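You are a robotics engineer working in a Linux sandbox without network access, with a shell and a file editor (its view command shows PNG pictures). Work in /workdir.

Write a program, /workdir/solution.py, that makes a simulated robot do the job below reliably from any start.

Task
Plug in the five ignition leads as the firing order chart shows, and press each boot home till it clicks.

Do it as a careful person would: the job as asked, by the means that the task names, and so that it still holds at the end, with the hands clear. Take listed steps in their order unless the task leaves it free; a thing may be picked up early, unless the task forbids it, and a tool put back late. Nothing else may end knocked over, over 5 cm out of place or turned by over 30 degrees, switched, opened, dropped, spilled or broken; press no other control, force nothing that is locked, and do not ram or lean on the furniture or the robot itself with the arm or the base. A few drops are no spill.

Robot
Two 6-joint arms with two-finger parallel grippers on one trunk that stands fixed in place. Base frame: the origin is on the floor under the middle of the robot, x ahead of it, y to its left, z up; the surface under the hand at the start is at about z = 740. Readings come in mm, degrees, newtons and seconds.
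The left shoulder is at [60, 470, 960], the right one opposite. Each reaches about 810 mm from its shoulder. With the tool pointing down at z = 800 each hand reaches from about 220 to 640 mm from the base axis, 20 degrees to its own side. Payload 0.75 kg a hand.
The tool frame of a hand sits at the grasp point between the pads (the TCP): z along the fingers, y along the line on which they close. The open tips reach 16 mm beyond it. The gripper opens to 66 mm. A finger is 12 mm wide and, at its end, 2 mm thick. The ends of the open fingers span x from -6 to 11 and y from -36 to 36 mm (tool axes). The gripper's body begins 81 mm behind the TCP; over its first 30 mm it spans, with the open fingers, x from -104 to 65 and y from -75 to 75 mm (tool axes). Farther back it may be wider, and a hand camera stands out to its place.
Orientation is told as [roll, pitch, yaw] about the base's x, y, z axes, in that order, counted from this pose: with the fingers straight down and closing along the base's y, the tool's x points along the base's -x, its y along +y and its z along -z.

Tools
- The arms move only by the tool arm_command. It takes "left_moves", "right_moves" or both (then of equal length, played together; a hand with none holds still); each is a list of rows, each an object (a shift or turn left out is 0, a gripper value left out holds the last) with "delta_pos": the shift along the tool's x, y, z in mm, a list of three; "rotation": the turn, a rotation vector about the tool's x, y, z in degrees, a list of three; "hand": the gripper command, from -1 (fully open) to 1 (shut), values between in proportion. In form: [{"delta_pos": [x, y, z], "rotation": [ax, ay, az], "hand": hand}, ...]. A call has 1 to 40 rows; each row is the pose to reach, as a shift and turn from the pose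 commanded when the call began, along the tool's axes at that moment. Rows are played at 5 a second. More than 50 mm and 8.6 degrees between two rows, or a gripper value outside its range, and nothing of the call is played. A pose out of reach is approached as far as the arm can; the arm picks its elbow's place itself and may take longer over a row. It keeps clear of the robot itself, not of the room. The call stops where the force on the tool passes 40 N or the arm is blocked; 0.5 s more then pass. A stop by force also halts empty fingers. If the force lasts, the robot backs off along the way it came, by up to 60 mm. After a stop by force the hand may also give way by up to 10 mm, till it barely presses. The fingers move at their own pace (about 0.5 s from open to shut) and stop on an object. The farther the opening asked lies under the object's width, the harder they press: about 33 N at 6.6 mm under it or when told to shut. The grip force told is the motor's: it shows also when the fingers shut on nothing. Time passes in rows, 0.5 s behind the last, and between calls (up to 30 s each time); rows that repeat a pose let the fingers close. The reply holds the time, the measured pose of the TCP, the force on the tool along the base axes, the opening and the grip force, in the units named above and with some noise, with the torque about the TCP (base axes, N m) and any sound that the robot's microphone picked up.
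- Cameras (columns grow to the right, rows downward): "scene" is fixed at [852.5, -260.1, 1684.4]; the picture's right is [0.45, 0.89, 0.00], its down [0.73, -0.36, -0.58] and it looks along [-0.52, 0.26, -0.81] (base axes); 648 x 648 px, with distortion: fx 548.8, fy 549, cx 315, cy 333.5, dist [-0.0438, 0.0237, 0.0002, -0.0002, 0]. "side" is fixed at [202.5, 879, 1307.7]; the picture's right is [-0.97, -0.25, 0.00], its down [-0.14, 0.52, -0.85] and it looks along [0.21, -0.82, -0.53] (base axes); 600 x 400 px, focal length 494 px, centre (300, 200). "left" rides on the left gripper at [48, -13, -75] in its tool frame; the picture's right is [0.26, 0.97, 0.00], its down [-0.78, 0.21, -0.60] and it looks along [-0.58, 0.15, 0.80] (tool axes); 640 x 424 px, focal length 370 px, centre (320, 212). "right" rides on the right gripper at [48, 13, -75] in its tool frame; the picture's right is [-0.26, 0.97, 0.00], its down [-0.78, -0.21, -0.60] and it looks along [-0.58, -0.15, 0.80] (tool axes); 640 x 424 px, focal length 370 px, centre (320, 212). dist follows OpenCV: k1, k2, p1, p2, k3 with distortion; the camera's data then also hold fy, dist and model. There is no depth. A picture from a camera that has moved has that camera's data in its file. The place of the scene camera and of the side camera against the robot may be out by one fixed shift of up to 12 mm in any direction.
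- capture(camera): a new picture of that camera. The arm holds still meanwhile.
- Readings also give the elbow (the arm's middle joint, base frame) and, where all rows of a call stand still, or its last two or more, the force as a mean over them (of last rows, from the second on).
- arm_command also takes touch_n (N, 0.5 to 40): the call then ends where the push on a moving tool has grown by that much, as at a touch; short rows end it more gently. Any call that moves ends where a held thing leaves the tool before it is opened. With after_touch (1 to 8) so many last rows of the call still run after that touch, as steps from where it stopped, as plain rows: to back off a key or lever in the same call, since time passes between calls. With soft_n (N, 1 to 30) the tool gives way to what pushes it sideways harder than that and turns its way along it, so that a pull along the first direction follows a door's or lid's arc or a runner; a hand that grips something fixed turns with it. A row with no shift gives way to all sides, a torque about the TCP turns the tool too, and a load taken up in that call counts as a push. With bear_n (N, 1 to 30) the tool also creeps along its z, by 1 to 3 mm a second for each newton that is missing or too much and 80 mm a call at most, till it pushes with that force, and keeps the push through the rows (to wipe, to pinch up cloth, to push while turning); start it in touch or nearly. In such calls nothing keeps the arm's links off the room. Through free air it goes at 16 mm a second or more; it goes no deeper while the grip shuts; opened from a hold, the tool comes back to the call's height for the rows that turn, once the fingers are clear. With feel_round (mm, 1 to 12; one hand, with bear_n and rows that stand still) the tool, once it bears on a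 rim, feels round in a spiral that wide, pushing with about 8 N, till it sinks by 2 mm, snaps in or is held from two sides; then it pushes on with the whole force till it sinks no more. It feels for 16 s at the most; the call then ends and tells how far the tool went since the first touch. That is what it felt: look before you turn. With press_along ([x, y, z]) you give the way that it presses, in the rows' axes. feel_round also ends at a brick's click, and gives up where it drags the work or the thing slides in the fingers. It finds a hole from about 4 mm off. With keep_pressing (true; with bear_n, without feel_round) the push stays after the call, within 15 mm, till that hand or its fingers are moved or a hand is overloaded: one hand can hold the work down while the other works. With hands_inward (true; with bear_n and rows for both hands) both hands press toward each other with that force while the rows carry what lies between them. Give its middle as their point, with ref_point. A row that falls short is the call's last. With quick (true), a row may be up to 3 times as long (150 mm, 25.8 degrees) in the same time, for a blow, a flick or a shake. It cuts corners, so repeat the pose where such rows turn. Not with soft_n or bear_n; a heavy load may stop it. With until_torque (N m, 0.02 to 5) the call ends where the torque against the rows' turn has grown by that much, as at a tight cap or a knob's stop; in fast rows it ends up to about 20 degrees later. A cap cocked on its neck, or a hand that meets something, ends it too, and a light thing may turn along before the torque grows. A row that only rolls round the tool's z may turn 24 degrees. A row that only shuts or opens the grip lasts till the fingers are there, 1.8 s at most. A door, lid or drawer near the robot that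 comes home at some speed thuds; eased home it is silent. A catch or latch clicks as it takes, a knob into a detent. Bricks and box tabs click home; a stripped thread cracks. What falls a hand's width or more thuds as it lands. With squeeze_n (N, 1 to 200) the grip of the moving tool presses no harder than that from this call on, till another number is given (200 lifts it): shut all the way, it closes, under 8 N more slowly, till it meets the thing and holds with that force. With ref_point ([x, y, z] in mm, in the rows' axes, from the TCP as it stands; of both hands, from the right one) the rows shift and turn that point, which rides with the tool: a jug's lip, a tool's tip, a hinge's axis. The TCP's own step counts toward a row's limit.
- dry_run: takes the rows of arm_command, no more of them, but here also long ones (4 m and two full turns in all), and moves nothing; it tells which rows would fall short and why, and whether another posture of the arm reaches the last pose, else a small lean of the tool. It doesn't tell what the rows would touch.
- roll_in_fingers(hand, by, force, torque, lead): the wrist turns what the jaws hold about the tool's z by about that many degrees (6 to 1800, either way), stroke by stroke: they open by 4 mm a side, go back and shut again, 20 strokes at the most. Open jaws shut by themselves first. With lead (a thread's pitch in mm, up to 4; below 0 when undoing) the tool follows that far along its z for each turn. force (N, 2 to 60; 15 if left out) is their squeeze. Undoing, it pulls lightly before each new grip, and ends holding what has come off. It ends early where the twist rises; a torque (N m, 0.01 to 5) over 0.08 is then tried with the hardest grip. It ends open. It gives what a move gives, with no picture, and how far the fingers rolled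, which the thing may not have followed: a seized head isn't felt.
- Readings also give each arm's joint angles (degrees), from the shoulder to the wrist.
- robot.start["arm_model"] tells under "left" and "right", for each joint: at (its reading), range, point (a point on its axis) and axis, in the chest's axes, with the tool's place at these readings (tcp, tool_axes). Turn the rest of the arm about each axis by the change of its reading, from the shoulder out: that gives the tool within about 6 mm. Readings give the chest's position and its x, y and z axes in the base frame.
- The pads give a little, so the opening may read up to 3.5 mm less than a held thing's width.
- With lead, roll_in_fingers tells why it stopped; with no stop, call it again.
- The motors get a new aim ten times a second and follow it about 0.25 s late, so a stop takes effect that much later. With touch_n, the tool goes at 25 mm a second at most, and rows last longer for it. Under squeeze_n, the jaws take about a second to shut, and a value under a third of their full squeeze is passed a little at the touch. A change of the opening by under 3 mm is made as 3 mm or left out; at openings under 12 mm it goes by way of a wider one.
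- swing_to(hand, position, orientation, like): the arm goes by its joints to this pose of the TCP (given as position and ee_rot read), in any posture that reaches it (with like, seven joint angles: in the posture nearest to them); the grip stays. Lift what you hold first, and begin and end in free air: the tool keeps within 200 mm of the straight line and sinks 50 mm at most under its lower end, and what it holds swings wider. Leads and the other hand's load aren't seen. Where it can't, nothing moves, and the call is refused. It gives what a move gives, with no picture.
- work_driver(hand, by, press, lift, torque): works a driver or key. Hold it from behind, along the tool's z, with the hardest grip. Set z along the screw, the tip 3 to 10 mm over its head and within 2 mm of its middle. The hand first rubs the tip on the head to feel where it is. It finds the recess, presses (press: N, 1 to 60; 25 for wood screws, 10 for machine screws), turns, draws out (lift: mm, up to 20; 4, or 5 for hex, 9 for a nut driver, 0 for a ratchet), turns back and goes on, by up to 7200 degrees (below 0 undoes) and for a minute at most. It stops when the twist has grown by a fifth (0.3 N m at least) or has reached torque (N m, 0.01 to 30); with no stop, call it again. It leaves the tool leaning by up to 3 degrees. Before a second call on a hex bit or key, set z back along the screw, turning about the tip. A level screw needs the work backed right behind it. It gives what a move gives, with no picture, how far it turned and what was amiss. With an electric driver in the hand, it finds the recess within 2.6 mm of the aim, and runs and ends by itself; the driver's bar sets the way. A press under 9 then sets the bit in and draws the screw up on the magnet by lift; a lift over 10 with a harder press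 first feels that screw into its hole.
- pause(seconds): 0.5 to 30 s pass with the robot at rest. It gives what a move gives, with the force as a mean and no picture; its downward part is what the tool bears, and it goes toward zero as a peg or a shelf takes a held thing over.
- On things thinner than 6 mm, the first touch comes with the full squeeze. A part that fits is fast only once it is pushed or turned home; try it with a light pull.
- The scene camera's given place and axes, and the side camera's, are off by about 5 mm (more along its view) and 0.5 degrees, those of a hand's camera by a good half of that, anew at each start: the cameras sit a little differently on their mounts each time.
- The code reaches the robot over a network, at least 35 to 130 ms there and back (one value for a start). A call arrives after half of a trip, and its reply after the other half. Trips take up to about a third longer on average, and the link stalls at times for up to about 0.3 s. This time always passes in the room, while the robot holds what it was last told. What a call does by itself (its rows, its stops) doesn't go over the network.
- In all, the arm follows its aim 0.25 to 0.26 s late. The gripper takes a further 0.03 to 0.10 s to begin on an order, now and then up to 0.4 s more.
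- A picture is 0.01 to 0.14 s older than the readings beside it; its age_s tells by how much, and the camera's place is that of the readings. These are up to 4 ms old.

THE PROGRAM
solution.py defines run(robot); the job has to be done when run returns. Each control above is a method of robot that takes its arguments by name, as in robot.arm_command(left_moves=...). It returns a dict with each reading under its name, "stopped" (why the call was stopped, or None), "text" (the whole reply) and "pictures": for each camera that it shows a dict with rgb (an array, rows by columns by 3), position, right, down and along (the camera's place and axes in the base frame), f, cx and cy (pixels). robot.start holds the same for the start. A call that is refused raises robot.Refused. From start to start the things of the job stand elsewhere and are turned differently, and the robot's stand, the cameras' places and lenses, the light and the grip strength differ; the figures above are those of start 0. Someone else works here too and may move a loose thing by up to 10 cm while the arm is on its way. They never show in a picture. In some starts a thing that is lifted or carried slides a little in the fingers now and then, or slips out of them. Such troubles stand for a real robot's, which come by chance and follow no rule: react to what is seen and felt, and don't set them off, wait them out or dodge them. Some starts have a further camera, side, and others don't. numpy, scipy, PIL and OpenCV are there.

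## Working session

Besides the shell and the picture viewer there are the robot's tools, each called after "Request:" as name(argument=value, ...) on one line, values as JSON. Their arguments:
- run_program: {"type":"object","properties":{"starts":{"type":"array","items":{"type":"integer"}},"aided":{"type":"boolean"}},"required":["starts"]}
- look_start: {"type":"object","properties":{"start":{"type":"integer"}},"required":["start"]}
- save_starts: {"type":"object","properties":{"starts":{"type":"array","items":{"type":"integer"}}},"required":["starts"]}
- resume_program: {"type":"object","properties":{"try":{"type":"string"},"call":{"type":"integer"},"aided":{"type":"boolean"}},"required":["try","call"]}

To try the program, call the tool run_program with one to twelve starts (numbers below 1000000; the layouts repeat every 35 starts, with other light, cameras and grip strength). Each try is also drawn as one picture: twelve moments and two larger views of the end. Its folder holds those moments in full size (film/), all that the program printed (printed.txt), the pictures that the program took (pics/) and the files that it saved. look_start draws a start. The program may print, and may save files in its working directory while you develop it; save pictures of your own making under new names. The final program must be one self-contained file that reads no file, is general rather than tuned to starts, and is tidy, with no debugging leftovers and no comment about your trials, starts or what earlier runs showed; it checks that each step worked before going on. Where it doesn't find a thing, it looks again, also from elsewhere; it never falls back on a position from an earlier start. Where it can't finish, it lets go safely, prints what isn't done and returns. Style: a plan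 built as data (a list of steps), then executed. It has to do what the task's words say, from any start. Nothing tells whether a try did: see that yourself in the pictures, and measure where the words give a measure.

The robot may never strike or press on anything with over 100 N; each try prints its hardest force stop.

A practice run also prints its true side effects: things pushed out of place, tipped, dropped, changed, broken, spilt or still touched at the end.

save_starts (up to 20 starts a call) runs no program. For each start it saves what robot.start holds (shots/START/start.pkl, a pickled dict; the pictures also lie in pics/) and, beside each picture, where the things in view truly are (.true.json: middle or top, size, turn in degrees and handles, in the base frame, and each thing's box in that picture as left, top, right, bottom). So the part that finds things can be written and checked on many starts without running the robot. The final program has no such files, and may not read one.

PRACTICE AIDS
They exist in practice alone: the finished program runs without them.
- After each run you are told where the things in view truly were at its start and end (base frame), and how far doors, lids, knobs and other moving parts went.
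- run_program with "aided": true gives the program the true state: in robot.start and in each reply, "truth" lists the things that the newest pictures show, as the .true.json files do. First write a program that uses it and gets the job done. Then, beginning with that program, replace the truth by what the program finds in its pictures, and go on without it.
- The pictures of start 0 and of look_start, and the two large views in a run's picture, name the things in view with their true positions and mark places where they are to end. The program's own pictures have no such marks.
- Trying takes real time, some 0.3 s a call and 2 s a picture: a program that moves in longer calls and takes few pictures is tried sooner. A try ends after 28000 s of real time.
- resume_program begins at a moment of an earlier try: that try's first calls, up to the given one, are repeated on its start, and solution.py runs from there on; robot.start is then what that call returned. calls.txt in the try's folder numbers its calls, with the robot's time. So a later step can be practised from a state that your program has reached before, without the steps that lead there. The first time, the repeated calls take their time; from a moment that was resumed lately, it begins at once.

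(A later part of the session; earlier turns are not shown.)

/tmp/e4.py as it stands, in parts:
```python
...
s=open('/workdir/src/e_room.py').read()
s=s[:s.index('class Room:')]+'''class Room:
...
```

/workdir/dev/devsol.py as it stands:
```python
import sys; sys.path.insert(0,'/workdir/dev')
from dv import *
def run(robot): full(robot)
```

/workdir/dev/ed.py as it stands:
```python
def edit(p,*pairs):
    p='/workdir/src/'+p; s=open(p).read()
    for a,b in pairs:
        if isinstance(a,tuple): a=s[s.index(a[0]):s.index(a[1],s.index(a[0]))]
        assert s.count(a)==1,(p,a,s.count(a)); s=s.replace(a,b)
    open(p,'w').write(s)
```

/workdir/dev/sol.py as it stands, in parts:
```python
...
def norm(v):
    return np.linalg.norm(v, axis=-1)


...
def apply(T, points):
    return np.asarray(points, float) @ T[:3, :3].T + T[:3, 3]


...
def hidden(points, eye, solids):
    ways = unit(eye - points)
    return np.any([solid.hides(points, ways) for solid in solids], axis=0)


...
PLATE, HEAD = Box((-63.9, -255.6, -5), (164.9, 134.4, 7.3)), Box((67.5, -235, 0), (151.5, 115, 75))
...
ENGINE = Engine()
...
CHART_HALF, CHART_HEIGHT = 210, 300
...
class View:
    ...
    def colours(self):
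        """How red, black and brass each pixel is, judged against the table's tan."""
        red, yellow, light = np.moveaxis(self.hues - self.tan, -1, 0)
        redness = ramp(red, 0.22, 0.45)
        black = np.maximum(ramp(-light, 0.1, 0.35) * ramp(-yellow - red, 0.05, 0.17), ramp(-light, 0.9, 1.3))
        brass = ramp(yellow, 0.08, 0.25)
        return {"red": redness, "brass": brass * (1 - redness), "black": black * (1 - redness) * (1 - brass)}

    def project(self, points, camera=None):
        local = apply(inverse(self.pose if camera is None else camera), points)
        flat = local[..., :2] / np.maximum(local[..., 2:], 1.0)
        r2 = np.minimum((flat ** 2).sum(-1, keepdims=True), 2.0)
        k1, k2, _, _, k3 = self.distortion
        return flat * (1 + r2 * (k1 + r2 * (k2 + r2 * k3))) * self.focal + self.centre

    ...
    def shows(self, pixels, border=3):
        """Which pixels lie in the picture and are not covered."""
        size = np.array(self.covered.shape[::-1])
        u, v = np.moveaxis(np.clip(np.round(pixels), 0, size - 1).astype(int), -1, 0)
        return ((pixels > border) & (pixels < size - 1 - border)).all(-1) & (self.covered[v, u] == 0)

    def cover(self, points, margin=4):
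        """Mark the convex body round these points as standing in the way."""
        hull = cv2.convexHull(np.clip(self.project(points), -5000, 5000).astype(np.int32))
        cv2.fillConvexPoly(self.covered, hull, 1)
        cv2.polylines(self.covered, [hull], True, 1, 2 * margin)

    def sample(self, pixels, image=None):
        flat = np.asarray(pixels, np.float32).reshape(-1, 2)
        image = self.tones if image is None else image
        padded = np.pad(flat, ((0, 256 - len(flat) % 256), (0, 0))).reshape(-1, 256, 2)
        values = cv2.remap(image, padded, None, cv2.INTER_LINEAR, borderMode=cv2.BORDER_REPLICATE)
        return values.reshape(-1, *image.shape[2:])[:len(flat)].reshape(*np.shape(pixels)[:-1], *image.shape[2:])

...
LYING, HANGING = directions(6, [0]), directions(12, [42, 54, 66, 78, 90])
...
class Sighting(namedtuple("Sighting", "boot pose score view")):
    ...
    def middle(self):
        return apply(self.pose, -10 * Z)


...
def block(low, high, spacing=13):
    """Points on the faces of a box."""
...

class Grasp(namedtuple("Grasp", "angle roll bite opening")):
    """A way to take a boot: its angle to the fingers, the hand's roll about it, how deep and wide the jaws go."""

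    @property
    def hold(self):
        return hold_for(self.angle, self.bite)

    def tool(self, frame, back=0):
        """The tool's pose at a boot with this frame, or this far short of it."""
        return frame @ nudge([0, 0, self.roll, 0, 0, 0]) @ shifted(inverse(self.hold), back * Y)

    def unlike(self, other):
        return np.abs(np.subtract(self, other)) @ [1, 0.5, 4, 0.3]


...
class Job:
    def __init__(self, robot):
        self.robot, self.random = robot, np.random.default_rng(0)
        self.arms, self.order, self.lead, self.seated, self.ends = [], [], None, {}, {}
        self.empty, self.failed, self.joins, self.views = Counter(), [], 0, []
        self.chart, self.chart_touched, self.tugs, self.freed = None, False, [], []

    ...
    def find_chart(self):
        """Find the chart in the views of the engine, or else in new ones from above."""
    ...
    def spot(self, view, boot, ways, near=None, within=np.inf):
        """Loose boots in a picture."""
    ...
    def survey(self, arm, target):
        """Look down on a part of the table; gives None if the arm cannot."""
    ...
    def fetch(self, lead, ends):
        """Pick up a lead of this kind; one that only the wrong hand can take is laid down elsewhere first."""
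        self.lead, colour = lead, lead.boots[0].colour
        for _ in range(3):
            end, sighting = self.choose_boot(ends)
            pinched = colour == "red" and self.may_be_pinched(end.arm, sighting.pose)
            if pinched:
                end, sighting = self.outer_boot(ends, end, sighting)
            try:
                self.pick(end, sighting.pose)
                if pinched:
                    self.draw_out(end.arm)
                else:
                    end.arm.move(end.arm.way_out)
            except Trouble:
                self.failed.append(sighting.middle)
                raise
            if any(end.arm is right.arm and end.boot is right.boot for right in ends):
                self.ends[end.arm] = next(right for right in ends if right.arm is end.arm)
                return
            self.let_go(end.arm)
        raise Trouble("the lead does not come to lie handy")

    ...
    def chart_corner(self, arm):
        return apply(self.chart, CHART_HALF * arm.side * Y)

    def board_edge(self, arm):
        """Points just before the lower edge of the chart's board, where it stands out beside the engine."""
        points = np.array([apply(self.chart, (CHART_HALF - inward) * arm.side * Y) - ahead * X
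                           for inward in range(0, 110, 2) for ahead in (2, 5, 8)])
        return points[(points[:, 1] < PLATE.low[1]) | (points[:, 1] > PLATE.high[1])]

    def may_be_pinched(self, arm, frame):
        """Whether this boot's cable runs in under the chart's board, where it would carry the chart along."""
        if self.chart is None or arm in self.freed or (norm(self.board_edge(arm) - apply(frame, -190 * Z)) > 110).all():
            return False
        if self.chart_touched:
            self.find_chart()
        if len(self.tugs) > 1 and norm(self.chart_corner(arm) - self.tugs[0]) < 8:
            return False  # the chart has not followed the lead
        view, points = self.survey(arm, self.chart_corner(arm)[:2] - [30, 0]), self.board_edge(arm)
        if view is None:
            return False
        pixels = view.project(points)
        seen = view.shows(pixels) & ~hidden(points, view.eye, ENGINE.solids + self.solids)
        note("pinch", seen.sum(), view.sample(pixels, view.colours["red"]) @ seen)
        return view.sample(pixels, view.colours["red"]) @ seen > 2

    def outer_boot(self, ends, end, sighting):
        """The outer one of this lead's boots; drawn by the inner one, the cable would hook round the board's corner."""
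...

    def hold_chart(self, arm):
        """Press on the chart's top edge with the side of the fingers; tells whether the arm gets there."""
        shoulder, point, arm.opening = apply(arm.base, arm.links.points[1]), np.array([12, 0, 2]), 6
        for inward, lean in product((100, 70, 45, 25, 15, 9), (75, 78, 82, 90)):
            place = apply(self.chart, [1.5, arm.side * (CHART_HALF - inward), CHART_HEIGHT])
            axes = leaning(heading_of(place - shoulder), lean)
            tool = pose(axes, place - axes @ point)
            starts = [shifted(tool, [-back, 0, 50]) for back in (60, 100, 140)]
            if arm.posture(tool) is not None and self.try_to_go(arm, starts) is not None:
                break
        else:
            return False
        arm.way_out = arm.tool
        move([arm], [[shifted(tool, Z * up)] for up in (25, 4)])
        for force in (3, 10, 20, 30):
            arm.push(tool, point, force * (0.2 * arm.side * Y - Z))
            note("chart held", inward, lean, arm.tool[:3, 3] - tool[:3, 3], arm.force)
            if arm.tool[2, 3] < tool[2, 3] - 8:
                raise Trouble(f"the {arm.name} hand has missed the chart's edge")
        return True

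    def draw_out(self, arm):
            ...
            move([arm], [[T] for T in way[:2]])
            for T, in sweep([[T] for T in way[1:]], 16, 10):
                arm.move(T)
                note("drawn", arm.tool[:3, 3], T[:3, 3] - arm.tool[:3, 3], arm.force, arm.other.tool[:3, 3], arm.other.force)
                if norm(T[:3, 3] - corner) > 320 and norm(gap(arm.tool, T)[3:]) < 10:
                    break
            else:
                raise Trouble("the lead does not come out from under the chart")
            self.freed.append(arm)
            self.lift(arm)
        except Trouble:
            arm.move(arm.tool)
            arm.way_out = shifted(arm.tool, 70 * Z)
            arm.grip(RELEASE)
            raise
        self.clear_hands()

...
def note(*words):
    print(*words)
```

View /workdir/v/a.png

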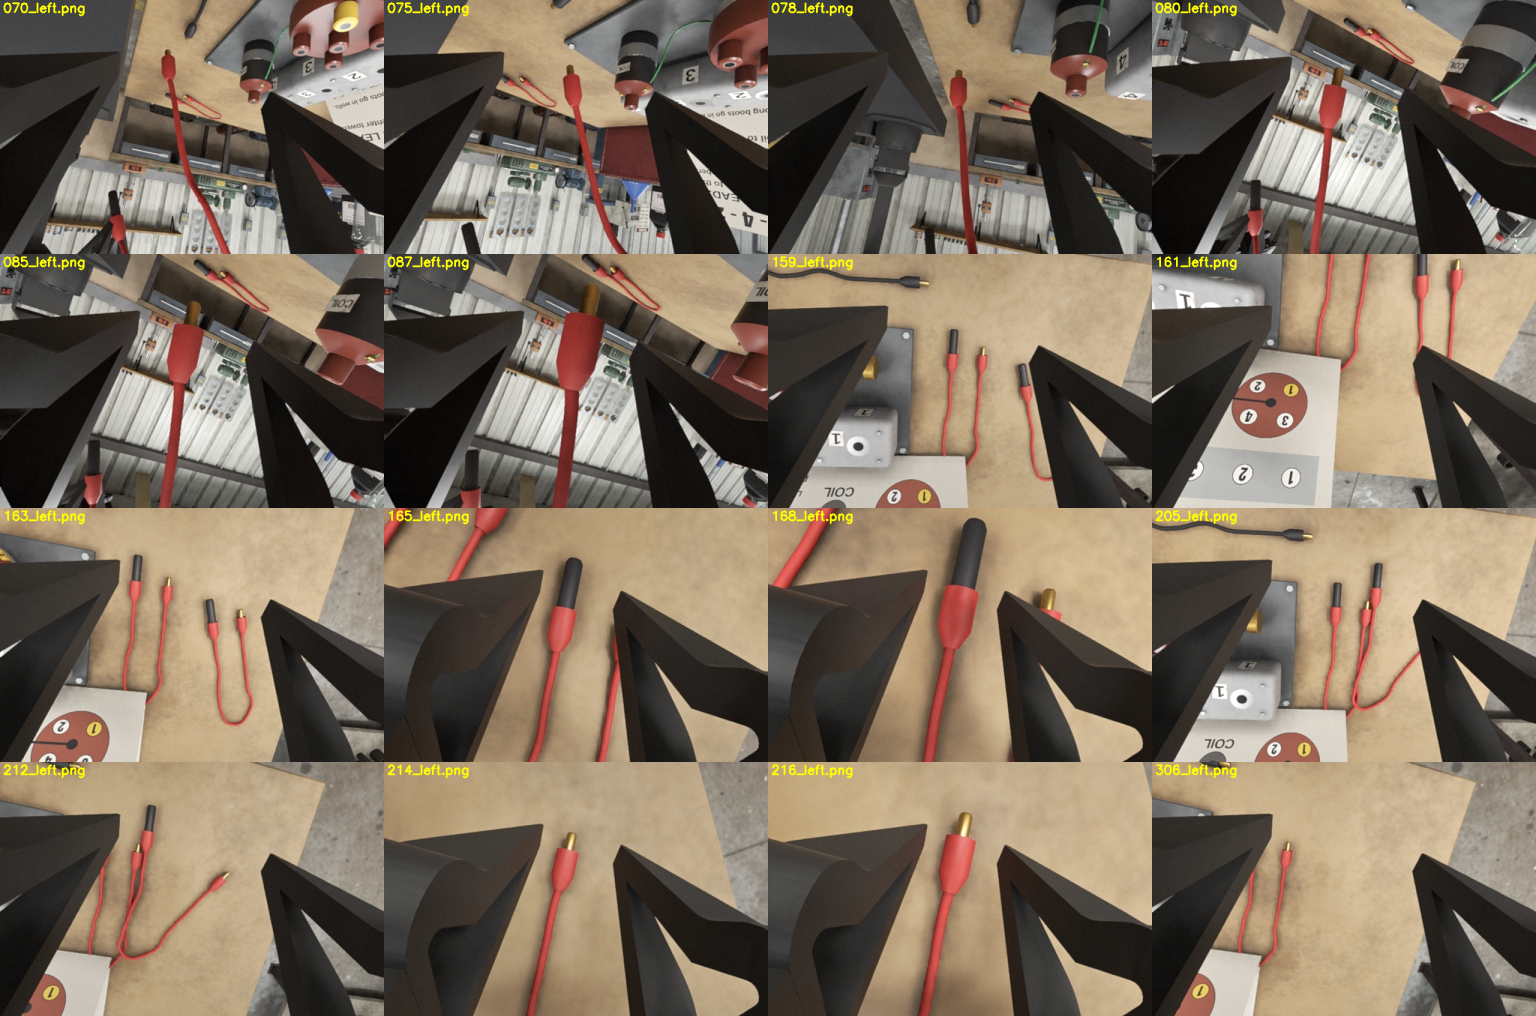

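```bash
cd /workdir && sed -n '586,728p' solution.py; sed -n '470,800p' src/f_job.py
```

```text
    return Fit(guess @ nudge(x), information, weight.sum(), weight.mean())


def likeness(view, boot, places, ways):
    """How well the colours bear out boots that lie at these places and point these ways (0 to 1)."""
    sight = unit(places - view.eye)
    across = unit(np.cross(ways, sight))

    def share(colour, offsets, heights, glints=0):
        u, h = np.array(list(product(offsets, heights)), float).T
        pixels = view.project(places[:, None] + u[:, None] * across[:, None] + h[:, None] * ways[:, None])
        values = np.where(view.shows(pixels, 0), view.sample(pixels, view.colours[colour]), 0.3)
        return np.sort(values.reshape(-1, len(offsets), len(heights)), axis=1)[:, glints:].mean((1, 2))

    r, p = boot.radius, boot.pin_radius
    body = (share(boot.colour, r * np.array([-0.7, 0.7]), (-3, -10, -18))
            + share(boot.colour, r * np.array([-0.35, 0, 0.35]), (-3, -10, -18), 1)) / 2
    neck = share(boot.colour, (-1.5, 1.5), (-26, -33, -40), 1)
    pin = share(boot.pin_colour, p * np.array([-0.6, 0, 0.6]), (0.45 * boot.pin, 0.8 * boot.pin), 1)
    spills = (share(boot.colour, (-1.35 * r, 1.35 * r), (-4, -16)) + share(boot.colour, (-8, 8), (-36,)),
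              share(boot.pin_colour, (-p - 3, p + 3), (0.75 * boot.pin,))
              + share(boot.pin_colour, (0,), (boot.pin + 5,)))
    # Much of the background is dark, so black beside a boot tells little against it.
    spill = sum(s * (0.1 if colour == "black" else 0.25) for s, colour in zip(spills, (boot.colour, boot.pin_colour)))
    return body ** 1.5 * np.sqrt(neck * pin) * (1 - spill) ** 1.5 * (np.abs((ways * sight).sum(1)) < 0.9)


def blobs(view, colour):
    """The middles of the patches of one colour, each with half its width in pixels."""
    mask = (view.colours[colour] > 0.5) & (view.covered == 0)
    width = cv2.GaussianBlur(ndimage.distance_transform_edt(ndimage.binary_closing(mask)), (0, 0), 1)
    rows, columns = np.nonzero((width > 1.2) & (width == ndimage.maximum_filter(width, 7)))
    return zip(np.c_[columns, rows], width[rows, columns])


def directions(spacing, tilts):
    """Unit vectors round the compass at these angles below the level."""
    return np.array([turn(Z * heading) @ turn(Y * tilt) @ X for tilt in tilts
                     for heading in np.arange(0, 360, spacing / max(np.cos(np.radians(tilt)), 0.01))])


LYING, HANGING = directions(6, [0]), directions(12, [42, 54, 66, 78, 90])
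ANY_WAY = directions(12, [-40, -20, 0, 20, 40, 60, 78])
DEPTHS = np.geomspace(80, 700, 45)


class Sighting(namedtuple("Sighting", "boot pose score view")):
    @property
    def middle(self):
        return apply(self.pose, -10 * Z)


def crossed(sightings):
    """The frame of a boot from several sightings, each of them unsure of its distance and its slant."""
    sums = np.zeros((2, 3, 4))
    for sighting in sightings:
        ray, way = sighting.middle - sighting.view.eye, sighting.pose[:3, 2]
        normal, weight = unit(np.cross(ray, way)), 1 / (ray @ ray)
        sums[0] += weight * (np.eye(3) - 0.99 * weight * np.outer(ray, ray)) @ np.c_[np.eye(3), sighting.middle]
        sums[1] += weight * (np.outer(normal, normal) + 0.1 * np.eye(3)) @ np.c_[np.eye(3), way]
    middle, way = (np.linalg.solve(rows[:, :3], rows[:, 3]) for rows in sums)
    return boot_pose(middle + 10 * unit(way), way)


def agree(a, b):
    """Whether two sightings from different sides are of the same boot."""
    middle = apply(crossed([a, b]), -10 * Z)
    return (max(angle_between(middle - s.view.eye, s.middle - s.view.eye) for s in (a, b)) < 0.7
            and angle_between(a.pose[:3, 2], b.pose[:3, 2]) < 25)


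def trace_cable(sightings):
    """Points along the first stretch of a boot's cable, followed in the pictures that show the boot."""
    boot, frame = sightings[0].boot, crossed(sightings)
    bends = np.unique([size * np.array(way) for size in (0.13, 0.33) for way in product((-1, 0, 1), repeat=3)], axis=0)
    paths, totals = apply(frame, [[boot.tail + 8 * Z, boot.tail]]), np.zeros(1)
    for _ in range(26):
        before = unit(paths[:, -1] - paths[:, -2])[:, None]
        ways = unit(before + bends)
        points, likely = paths[:, -1:] + 8 * ways, 1
        for view in (sighting.view for sighting in sightings):
            across = 6.5 * unit(np.cross(ways, points - view.eye))
            left, middle, right = (view.sample(view.project(points + side * across), view.colours[boot.colour])
                                   for side in (-1, 0, 1))
            ridge = ramp(middle - (left + right) / 2, -0.1, 0.7)
            likely = likely * np.where(view.shows(view.project(points)), ridge, 0.4)
        totals = (totals[:, None] + likely - 2 * norm(ways - before) ** 2).ravel()
        # Of the paths that end alike, only the best is followed further.
        order, points = np.argsort(-totals)[:4000], points.reshape(-1, 3)
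        best = order[np.sort(np.unique(np.round(points[order] / 2), axis=0, return_index=True)[1])[:300]]
        paths, totals = np.concatenate([paths[best // len(bends)], points[best, None]], axis=1), totals[best]
    return paths[0, 1:]


def sight_boot(view, boot, guess, doubt, reach=3.0):
    """Fit a boot and score it by its colours and edges (0 to 1)."""
    fit = fit_boot(view, boot, guess, doubt, reach)
    colours = likeness(view, boot, fit.pose[None, :3, 3], fit.pose[None, :3, 2])[0]
    return Sighting(boot, fit.pose, colours * ramp(fit.share, 0.2, 0.8), view)


def spot_boots(view, boot, ways, allowed):
    """The boots that point one of these ways and lie at allowed places, best first."""
    guesses = []
    for colour, radius, height in ((boot.colour, boot.radius, -11), (boot.pin_colour, boot.pin_radius, boot.pin / 2)):
        for pixel, width in blobs(view, colour):
            ray = view.rays(pixel)
            points = view.on_level(pixel[None], boot.radius) if ways is LYING else view.eye + DEPTHS[:, None] * ray
            size = width * ((points - view.eye) @ view.pose[:3, 2]) / view.focal[0] / radius
            smallest = 0.3 if colour == "brass" else 0.6
            points = points[(size > smallest) & (size < 1.6) & (norm(points - view.eye) < 750)]
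            points = points[allowed(points)] if len(points) else points
            if len(points):
                shifts = (-8, -4, 0, 4, 8) if height > 10 else (-4, 0, 4)
                k, w, h = (index.ravel() for index in np.meshgrid(range(len(points)), range(len(ways)), shifts))
                places = points[k] - ways[w] * (height + h)[:, None]
                scores = likeness(view, boot, places, ways[w])
                # One picture tells little about the slant along the line of sight, so keep a guess for each.
                slants = np.round(3 * ways[w] @ ray)
                for best in ((scores * (slants == slant)).argmax() for slant in set(slants)):
                    if scores[best] > max(0.25, 0.7 * scores.max()):
                        guesses.append(Sighting(boot, boot_pose(places[best], ways[w[best]]), scores[best], view))

    def alike(a, b):
        return norm(unit(a.middle - view.eye) - unit(b.middle - view.eye)) * norm(a.middle - view.eye) < 12

    tried, found = [], []
    doubt = [4, 15, 1, 3, 3, 3] if ways is LYING else [15, 15, 1, 20, 20, 20]
    for guess in sorted(guesses, key=lambda g: -g.score):
        same = [other for other in tried if alike(guess, other)]
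        if len(same) < 6 and all(angle_between(guess.pose[:3, 2], other.pose[:3, 2]) > 10 for other in same):
            tried.append(guess)
    for sighting in sorted((sight_boot(view, boot, guess.pose, doubt) for guess in tried), key=lambda s: -s.score):
        if sighting.score > 0.22 and not any(alike(sighting, other) for other in found):
            found.append(sighting)
    return found


# ---------------------------------------------------------------------- arms

OPEN = 66.0
NO_PUSH = (np.zeros(3), np.zeros(3))  # a point and a force in the tool's frame
# One finger as seen in the tool's frame, with its pad at y = 0.
    def lift(self, arm):
        """Raise the held lead till it hangs free."""
        if arm.tool[2, 3] < 300:
            self.try_to_go(arm, (shifted(arm.tool, Z * up) for up in (290, 220, 150)), tries=1)
            heading, place = facing(arm.tool), [*arm.tool[:2, 3], 380]
            self.try_to_go(arm, (pose(leaning(heading, lean), place) for lean in (15, 30, 45)))

    def shake(self, arm):
        """Tip the hand every way, so that a boot that is caught on it drops free."""
        start = shifted(arm.tool, 50 * Z)
        for tip in (-50 * Y, 65 * X, -65 * X, 50 * Y):
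            self.try_to_go(arm, (start @ pose(turn(share * tip), 0) for share in (1, 0.7, 0.4)), tries=1)

    def present(self, arm, lean):
        """Hold the lead up so that its other boot hangs about at the meeting place."""
        lean += max(angle_between(arm.hold[:3, 2], Z) - 60, 0)
        self.go(arm, (pose(leaning(heading, lean + more), self.meeting(arm) - turn(Z * heading) @ HANG[arm.boot])
                      for more in (0, 10, 20) for heading in -arm.side * np.array([55, 70, 85])))
        arm.rest(1)

    def hanging_cable(self, holder, boot, frame):
        return cable_between((holder.boot, holder.tool @ holder.hold), (boot, frame), self.lead.length)

    def sight_hanging(self, arm, boot, place, views, enough):
        """Look at a hanging boot from side after side, till two sightings agree or one scores enough."""
        cable, seen = self.hanging_cable(arm.other, boot, standing(place)), []
        for heading, lean, distance, within in views:
            goals = [arm.aimed(leaning(-arm.side * heading, lean + more), place, distance, 10) for more in (0, 10, -10)]
            goals = [T for T in goals if cKDTree(cable).query(apply(T, hand_points(66, arm.side)))[0].min() > 45]
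            if self.try_to_go(arm, goals, [cable], tries=40) is not None:
                found = [s for s in self.spot(arm.look(), boot, HANGING, place, within) if s.middle[2] > 35]
                note("hang", [(round(f.score, 2), f.middle, f.pose[:3, 2]) for f in found])
                pairs = [pair for pair in product(seen, found) if agree(*pair)]
                if pairs:
                    return list(max(pairs, key=lambda pair: pair[0].score + pair[1].score))
                seen = sorted(seen + found, key=lambda sighting: -sighting.score)
                if seen and seen[0].score > enough:
                    break
        return seen[:1]

    def sides_to_take(self, end, frame, cable, held):
        """Rate the ways to take a boot that hangs by this cable from a hand with the pose held; the best come first."""
        arm, first = end.arm, max(end.angle, 53)
        room, holding, rated = self.room([arm, arm.other]), arm.other.posture(held), []
        for roll in range(0, 360, 10) if holding is not None else ():
            rolled = frame @ nudge([0, 0, roll, 0, 0, 0])
            for angle in range(first, 62 if end.boot is LONG else 72, 7):
                grasp = Grasp(angle, 0, BITE + 1.5, 50)
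                # The gripper's body would push a cable aside that bows toward it.
                rubs = sum(least_distance([MOTOR, RAIL], apply(inverse(grasp.tool(rolled, back)), cable)) < 5
                           for back in range(-10, 71, 5))
                before, tool = grasp.tool(rolled, 70), grasp.tool(rolled)
                ease, path = arm.follow([before, tool], arm.posture(before)) if rubs < 6 else (-1, [])
                if ease > 0:
                    fixed, arches, holder, _, apart, _ = np.min([room.margins([path[k], holding]) for k in (0, -1)], 0)
                    behind = (tool - held)[:3, 3] @ turn(Z * facing(tool)) @ X  # how far the holder stands behind
                    spare = min(ease / 25, min(fixed, holder, apart) / 25 + 0.6, 1)
                    flaws = (0.13 * rubs + (angle - first) / (25 if end.boot is LONG else 60)
                             + 0.5 * ramp(behind, 30, 130) + 0.5 * ramp(-arches, 0, 35)
                             + abs(facing(tool) + 75 * arm.side) / 400)
                    rated += [Side(spare - flaws, rolled, grasp)] * int(spare > 0)
                if not rubs:
                    break
        rated.sort(key=lambda side: -side.rating)
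        note("sides", round(facing(held)), [(round(o[0], 2), round(heading_of(-o[1][:3, 1])), o[2].angle) for o in rated[:3]])
        return rated

    def bring_round(self, end):
        """Have the other hand shift and turn the lead till its hanging boot is handy; gives sightings and sides."""
        arm, holder, meeting = end.arm, end.arm.other, self.meeting(end.arm.other)
        sightings = self.sight_hanging(arm, end.boot, meeting, WIDE_VIEWS, 0.45)
        for attempt in range(5):
            if not sightings:
                raise Trouble("the hanging boot is not to be seen")
            frame, cable, held = crossed(sightings), trace_cable(sightings), holder.tool
            sure, place, rated = attempt and len(sightings) == 2, apply(frame, -10 * Z), []
            sides = self.sides_to_take(end, frame, cable, held) if sure else []
            now = sides[0].rating if sides else -1
            note("hang offset", turn(-Z * facing(held)) @ (place - held[:3, 3]))
            for yaw in (0, 25, -25, 50, -50, 75, -75, 100, -100):
                if now > 0.7 or rated and rated[-1][0] > 0.8:
                    break
                motion = pose(turn(Z * yaw), meeting - turn(Z * yaw) @ place)
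                rated += [(side.rating - abs(yaw) / 600, motion @ held)
                          for side in self.sides_to_take(end, motion @ frame, apply(motion, cable), motion @ held)[:1]]
            best = max([now] + [rating for rating, _ in rated])
            if now > max(best - 0.1 * attempt, 0.1):
                return sightings, cable, sides[:6]
            if sure and best <= 0.1:
                break
            self.try_to_go(holder, [goal for _, goal in sorted(rated, key=lambda choice: -choice[0])], tries=30)
            holder.rest(1.5)
            sightings = self.sight_hanging(arm, end.boot, apply(holder.tool @ inverse(held), place), NEAR_VIEWS, np.inf)
        raise Trouble("the hanging boot does not come handy")

    def take(self, end):
        """Take the boot that hangs from the other hand."""
        arm, boot = end.arm, end.boot
        arm.opening = OPEN
        sightings, cable, sides = self.bring_round(end)
        goals, frame = [side.grasp.tool(side.frame, 70) for side in sides], sides[0].frame
        arm.opening = sides[0].grasp.opening
        arm.way_out = self.go(arm, goals, [cable, self.hanging_cable(arm.other, boot, frame), apply(frame, [boot.tip])])
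        _, frame, grasp = next(side for side, goal in zip(sides, goals) if goal is arm.way_out)
        for back in (30, 0):
            near = self.spot_again(arm.look(), boot, frame, 25)
            if near.score > 0.7 and norm(near.middle - apply(frame, -10 * Z)) > 4:
                sightings = [near]
            elif near.score > 0.4:
                sightings.append(near)
            seen = crossed(sightings)
            frame = boot_pose(seen[:3, 3], seen[:3, 2], frame[:3, 1])
            arm.settle(grasp.tool(frame, back), 1.5)
        for _ in range(2):
            near = self.spot_again(arm.look(), boot, frame, 25)
            if near.score < 0.4 or gap(frame, near.pose)[4] > -3.5:
                break
            # The gripper's motor has met the cable and pushes the boot away.
            grasp = grasp._replace(angle=grasp.angle + 4)
            arm.settle(grasp.tool(frame), 1.5)
        self.close(end, grasp.hold)
        arm.way_out = None

    def join(self, ends):
        """Get the lead's other end into the free hand."""
        held, free = sorted(ends, key=lambda end: not end.arm.boot)
        self.joins += 1
        if self.joins > 3:
            self.let_go(held.arm)
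            raise Trouble("the lead has to be picked up anew")
        self.lift(held.arm)
        if self.joins > 1:
            self.shake(held.arm)
        self.present(held.arm, (15, -15, 35)[self.joins - 1])
        self.take(free)

    # Plugging in

    def ways_in(self, end):
        """The best ways to plug in a boot as the hand now holds it; lets go if there is none."""
        arm, ways = end.arm, []
        steepest = 77 if arm.other.boot else 180  # a boot that the other hand can hold up again is not kept askew
        if self.measure_hold(arm) and bite_of(arm.hold) > 2.5 and angle_between(arm.hold[:3, 2], Z) < steepest:
            for stop_short in (0, 20) if end.boot is LONG else (0,):
                ways = ways or ranked((Way(end._replace(heading=end.heading + more, stop_short=stop_short), arm.hold)
                                       for more in (0, 4, -4, 8, -8, 16, -16, 30, -30)), self.done)
        note("ways", end.socket, [(w.end.heading, w.end.stop_short, round(w.rating(self.done), 2)) for w in ways[:3]],
             angle_between(arm.hold[:3, 2], Z), bite_of(arm.hold), inverse(arm.hold)[2, 3])
        if not ways:
            self.let_go(arm)
            raise Trouble(f"the boot sat badly in the {arm.name} hand")
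        return sorted(ways, key=lambda way: abs(way.end.heading - end.heading) / 60 - way.rating(self.done))[:3]

    def approach(self, ends):
        """Bring the held boots near their sockets."""
        ends = sorted(ends, key=lambda end: -end.arm.tool[2, 3])
        arms = [end.arm for end in ends]
        for ways in zip(*((ways * 3)[:3] for ways in map(self.ways_in, ends))):
            if self.travel(arms, [[socket_poses(way.end, way.end.arm.hold)[0] for way in ways]], tries=300):
                self.ends.update({way.end.arm: way.end for way in ways})
                return
        if len(arms) == 2:
            self.let_go(arms[0])
        raise Trouble("the boots cannot be brought to their sockets")

    def sight_socket(self, end):
        """From just over the socket, check the hold and see how far the socket is from where it should be."""
        arm, boot, before = end.arm, end.boot, end.arm.hold
        arm.settle(socket_poses(end, arm.hold)[1], 2)
        view = self.measure_hold(arm)
        if view is None or (np.abs(gap(before, arm.hold)) > [4, 4, 90, 4, 4, 4]).any():
            raise Trouble(f"the boot has slid in the {arm.name} hand")
        frame = arm.tool @ arm.hold
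        view.cover(apply(frame, boot.outline(apply(inverse(frame), view.eye))[0]), 3)
        fit = fit_engine(view, view.pose, (8, 5, 3, 2, 2), 5)
        shift = apply(view.pose @ inverse(fit.pose), SOCKETS[end.socket]) - SOCKETS[end.socket]
        note("engine", gap(view.pose, fit.pose), round(fit.count), round(fit.share, 2), shift)
        return shift if fit.share > 0.25 and fit.count > 25 and norm(shift) < 6 else np.zeros(3)

    def press(self, end, mouth):
        """Push the boot in at this place till it clicks or goes no deeper; gives where its tip has got to."""
        arm, boot, tip = end.arm, end.boot, apply(end.arm.hold, end.boot.tip)
        over = standing(mouth + Z * boot.pin, end.heading) @ inverse(arm.hold)
        if apply(arm.tool, tip)[2] > mouth[2]:
            arm.settle(shifted(over, 4 * Z), 0.7, tip)
            for _ in range(3):  # a plugged cable may push the hand aside
                aside = (apply(arm.tool, tip) - mouth) * [1, 1, 0]
                if 1.5 < norm(aside) < 12:
                    over = shifted(over, -0.8 * aside)
                    arm.move(shifted(over, 4 * Z))
        force, depth = 1, (mouth - apply(arm.tool, tip))[2]
        while "snap" not in arm.heard:
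            if force > 38 or force > 9 and depth < 0.6 or force > 17 and depth < 2.5:
                break
            if end.stop_short and depth > boot.pin - end.stop_short - 3:
                break
            arm.push(shifted(over, -Z * min(depth + 4, boot.pin + 1)), tip, -force * Z)
            before, depth = depth, (mouth - apply(arm.tool, tip))[2]
            note(f"   push {force}", apply(arm.tool, tip) - mouth, arm.force)
            force += 4 * (depth < before + 1.5)
        return apply(arm.tool, tip)

    def plug(self, arm):
        """Plug in the boot that this hand holds; after a miss, try the likeliest place that is left."""
        end, misses = self.ends[arm], []
        ahead, socket = turn(Z * end.heading), SOCKETS[end.socket]
        offsets = np.mgrid[-6:6.1:0.5, -4:4.1:0.5, 0:1].reshape(3, -1).T
        offsets = offsets[np.argsort(norm(offsets * [1, 1.4, 0]))] @ ahead.T
        arm.heard = ""
        try:
            for _ in range(8):
                mouth = socket + self.sight_socket(end) - 1.0 * ahead[:, 0]
                if end.boot is LONG and Way(end, arm.hold).rating(self.done) < 0.05:
                    end = end._replace(stop_short=20)
                offset = next((c for c in offsets if all(norm((c - miss)[:2]) > 2.2 for miss in misses)), offsets[0])
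                stop = self.press(end, mouth + offset) - mouth
                note("pressed", end.socket, offset, stop, ahead.T @ stop, arm.heard)
                if "snap" in arm.heard or stop[2] < -FIRM:
                    return
                arm.move(shifted(arm.tool, Z * (8 - stop[2])))
                misses.append(stop)
            raise Trouble(f"the boot does not find {end.socket}")
        finally:
            self.withdraw(end)

    def withdraw(self, end):
        """Leave a boot that stands in its socket, and note how far it is short of home; lift any other."""
        arm, clicked = end.arm, "snap" in end.arm.heard
        depth = SOCKETS[end.socket][2] - apply(arm.tool @ arm.hold, end.boot.tip)[2]
        if clicked or depth > FIRM:
            self.seated[end.socket] = end._replace(stop_short=0 if clicked else max(end.boot.pin - depth, 1))
            arm.boot, arm.way_out = None, shifted(arm.tool, 45 * turn(Z * end.heading) @ -X + 25 * Z)
            # A light push keeps a short boot from being lifted by a hand that lies on a plugged cable.
            push = apply(arm.hold, end.boot.tip), arm.hold[:3, 2] * (0 if end.boot is LONG else 8)
            arm.play([arm.command_for(arm.q, push=push)] * 2)
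            self.clear_hands()
        else:
            self.seated.pop(end.socket, None)
            arm.move(shifted(arm.tool, Z * max(0, 25 + depth)))

    def take_standing(self, end):
        """Close the hand round a boot that stands in its socket."""
        arm, hold, up = end.arm, hold_for(end.angle, BITE), self.seated[end.socket].stop_short
        arm.opening, arm.heard = RELEASE, ""
        arm.way_out = self.go(arm, [socket_poses(end._replace(stop_short=up), hold)[3]])
        view = arm.look()
        frames = [standing(SOCKETS[end.socket] + Z * (up + more), end.heading) for more in (0, -4, 4, 8)]
        fit = max((fit_boot(view, end.boot, frame, [1, 1, 1, 1.5, 1.5, 3]) for frame in frames), key=lambda f: f.count)
        seen = fit.share > 0.25
        note("standing", up, gap(frames[0], fit.pose), round(fit.count), round(fit.share, 2))
        arm.settle((standing(fit.pose[:3, 3], end.heading) if seen else frames[0]) @ inverse(hold), 1)
        try:
            self.close(end, hold)
        except Trouble:
            if not seen:
                del self.seated[end.socket]
            raise

    def press_home(self, end):
        """If a boot has not clicked yet, take it anew and press it on."""
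        if self.clicked(end.socket):
            return
        if end.socket not in self.seated:
            raise Trouble(f"the boot does not stand in {end.socket}")
        self.take_standing(end)
        try:
            self.press(end, np.r_[apply(end.arm.tool @ end.arm.hold, end.boot.tip)[:2], SOCKETS[end.socket][2]])
        finally:
            self.withdraw(end)
        if not self.clicked(end.socket):
            raise Trouble(f"the boot does not click in {end.socket}")

    def unplug(self, end):
        """Draw a boot out again, so that its lead can be held up anew."""
        self.take_standing(end)
        arm, start = end.arm, end.arm.tool
        try:
            for force in range(4, 38, 3):
                arm.push(shifted(start, 2 * Z), apply(arm.hold, end.boot.tip), force * Z)
                if "pop" in arm.heard or arm.tool[2, 3] > start[2, 3] + 10:
                    break
        finally:
            if "pop" in arm.heard:
                del self.seated[end.socket]
            else:
                arm.boot = None
        if not arm.boot:
            raise Trouble(f"the boot does not come out of {end.socket}")
        arm.move(shifted(start, Z * (end.boot.pin + 45)))
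        self.try_to_go(arm, (shifted(start, Z * up) for up in (460, 390, 320)))

    # The plan

    def steps_for(self, lead, ends):
        """The steps that are left for one lead, as things stand."""
        loose = [end for end in ends if end.socket not in self.seated]
        held = [end for end in loose if end.arm.boot and lead is self.lead]
        steps = [(self.press_home, end) for end in ends if end not in loose]
        if len(loose) == 1 and not held:
            steps.append((self.unplug, next(end for end in ends if end not in loose)))
            loose = ends
        elif loose and not held:
            steps.append((self.fetch, lead, ends))
        if len(held) < len(loose):
            steps.append((self.join, ends))
        if loose:
            steps.append((self.approach, loose))
        for end in loose:
            steps += [(self.plug, end.arm), (self.press_home, end)]
        return [Step(lead.name, step[0], step[1:]) for step in steps]

    def plan(self, given_up):
        """All the steps that are left."""
        steps = [Step("the hands", self.clear_hands, ())]
        steps += [Step("the hands", self.let_go, (arm,))
                  for arm in self.arms if arm.boot and self.lead.name in given_up]
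        for lead, ends in self.order:
            if lead.name not in given_up:
                steps += self.steps_for(lead, ends)
        return steps


Step = namedtuple("Step", "topic action arguments")
PATIENCE = 12  # how often one topic may go wrong


def execute(steps):
    """Run steps in turn; gives the topic of one that went wrong, or None."""
    for step in steps:
        note("==", step.topic, step.action.__name__)
        try:
```

```bash
cd /workdir && cp -r src src_063 && sed -n '420,436p' solution.py && cd dev && python3 - <<'E'
from ed import edit
edit('f_job.py',
 ('''class Grasp(namedtuple("Grasp", "angle roll bite opening")):''',
  '''def shows_whole(view, place):
    """Whether nothing hides any of the red lead that lies at this place."""
    patches = ndimage.label(ndimage.binary_dilation(view.colours["red"] > 0.5, iterations=4))[0]
    column, row = np.clip(view.project(place).astype(int), 0, np.array(patches.shape[::-1]) - 1)
    return view.shows(np.argwhere(patches == patches[row, column])[:, ::-1]).all()


class Grasp(namedtuple("Grasp", "angle roll bite opening")):'''),
 ('self.chart, self.chart_touched, self.tugs, self.freed = None, False, [], []','self.chart, self.chart_touched, self.tugs = None, False, []'),
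 ('''            pinched = colour == "red" and self.may_be_pinched(end.arm, sighting.pose)
            if pinched:
                end, sighting = self.outer_boot(ends, end, sighting)
''','''            pinched = colour == "red" and self.pinched_boot(ends, end, sighting)
            end, sighting = pinched or (end, sighting)
'''),
 (('    def may_be_pinched','    def hold_chart'),
'''    def cable_at_board(self, arm, sighting):
        """Whether a cable near this boot runs in under the chart's board, where it would carry the chart along."""
        if self.chart is None or (norm(self.board_edge(arm) - apply(sighting.pose, -190 * Z)) > 110).all():
            return False
        if self.chart_touched:
            self.find_chart()
        if len(self.tugs) > 1 and norm(self.chart_corner(arm) - self.tugs[0]) < 8:
            return False  # the chart has not followed the lead
        view, points = self.survey(arm, self.chart_corner(arm)[:2] - [30, 0]) or sighting.view, self.board_edge(arm)
        pixels = view.project(points)
        seen = view.shows(pixels) & ~hidden(points, view.eye, ENGINE.solids + self.solids)
        note("pinch", seen.sum(), view.sample(pixels, view.colours["red"]) @ seen)
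        return view.sample(pixels, view.colours["red"]) @ seen > 2

    def pinched_boot(self, ends, end, sighting):
        """This lead's outer boot if it is pinched; drawn by the inner one, it would hook round the board's corner."""
        arm, place, other = end.arm, sighting.middle, next(other for other in ends if other.boot is not end.boot)
        if not self.cable_at_board(arm, sighting):
            return None
        above = self.survey(arm, place[:2] + [0, 40 * arm.side]) or sighting.view
        boots = [(other._replace(arm=arm), seen) for view in (sighting.view, above)
                 for seen in self.spot(view, other.boot, LYING, place, 75) if norm(seen.middle - place) < 68]
        above.cover(block(*HEAD, 400))
        above.cover(apply(self.chart, block((0, -CHART_HALF, 0), (0, CHART_HALF, 120), 40)), 8)
        note("outer", shows_whole(above, place), [(s.middle, s.score, shows_whole(above, s.middle)) for _, s in boots])
        if shows_whole(above, place):
            return None
        return max([(end, sighting)] + [choice for choice in boots if not shows_whole(above, choice[1].middle)],
                   key=lambda choice: arm.side * choice[1].middle[1] + 20 * choice[1].score)

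'''),
 ('''            self.freed.append(arm)
''',''),
)
E
sh build.sh; grep -n -A8 "^def block" sol.py
```

```text
        u, v = np.moveaxis(np.clip(np.round(pixels), 0, size - 1).astype(int), -1, 0)
        return ((pixels > border) & (pixels < size - 1 - border)).all(-1) & (self.covered[v, u] == 0)

    def cover(self, points, margin=4):
        """Mark the convex body round these points as standing in the way."""
        hull = cv2.convexHull(np.clip(self.project(points), -5000, 5000).astype(np.int32))
        cv2.fillConvexPoly(self.covered, hull, 1)
        cv2.polylines(self.covered, [hull], True, 1, 2 * margin)

    def sample(self, pixels, image=None):
        flat = np.asarray(pixels, np.float32).reshape(-1, 2)
        image = self.tones if image is None else image
        padded = np.pad(flat, ((0, 256 - len(flat) % 256), (0, 0))).reshape(-1, 256, 2)
        values = cv2.remap(image, padded, None, cv2.INTER_LINEAR, borderMode=cv2.BORDER_REPLICATE)
        return values.reshape(-1, *image.shape[2:])[:len(flat)].reshape(*np.shape(pixels)[:-1], *image.shape[2:])

    def edge_pixels(self, points, tangents, camera=None):
735:def block(low, high, spacing=13):
736-    """Points on the faces of a box."""
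737-    grid = np.stack(np.meshgrid(*[np.linspace(a, b, int((b - a) / spacing) + 2) for a, b in zip(low, high)],
738-                                indexing="ij"), -1)
739-    face = np.ones(grid.shape[:3], bool)
740-    face[1:-1, 1:-1, 1:-1] = False
741-    return grid[face]
742-
743-
```

```bash
cd /workdir && cp dev/devsol.py solution.py
```

```text
(no output)
```

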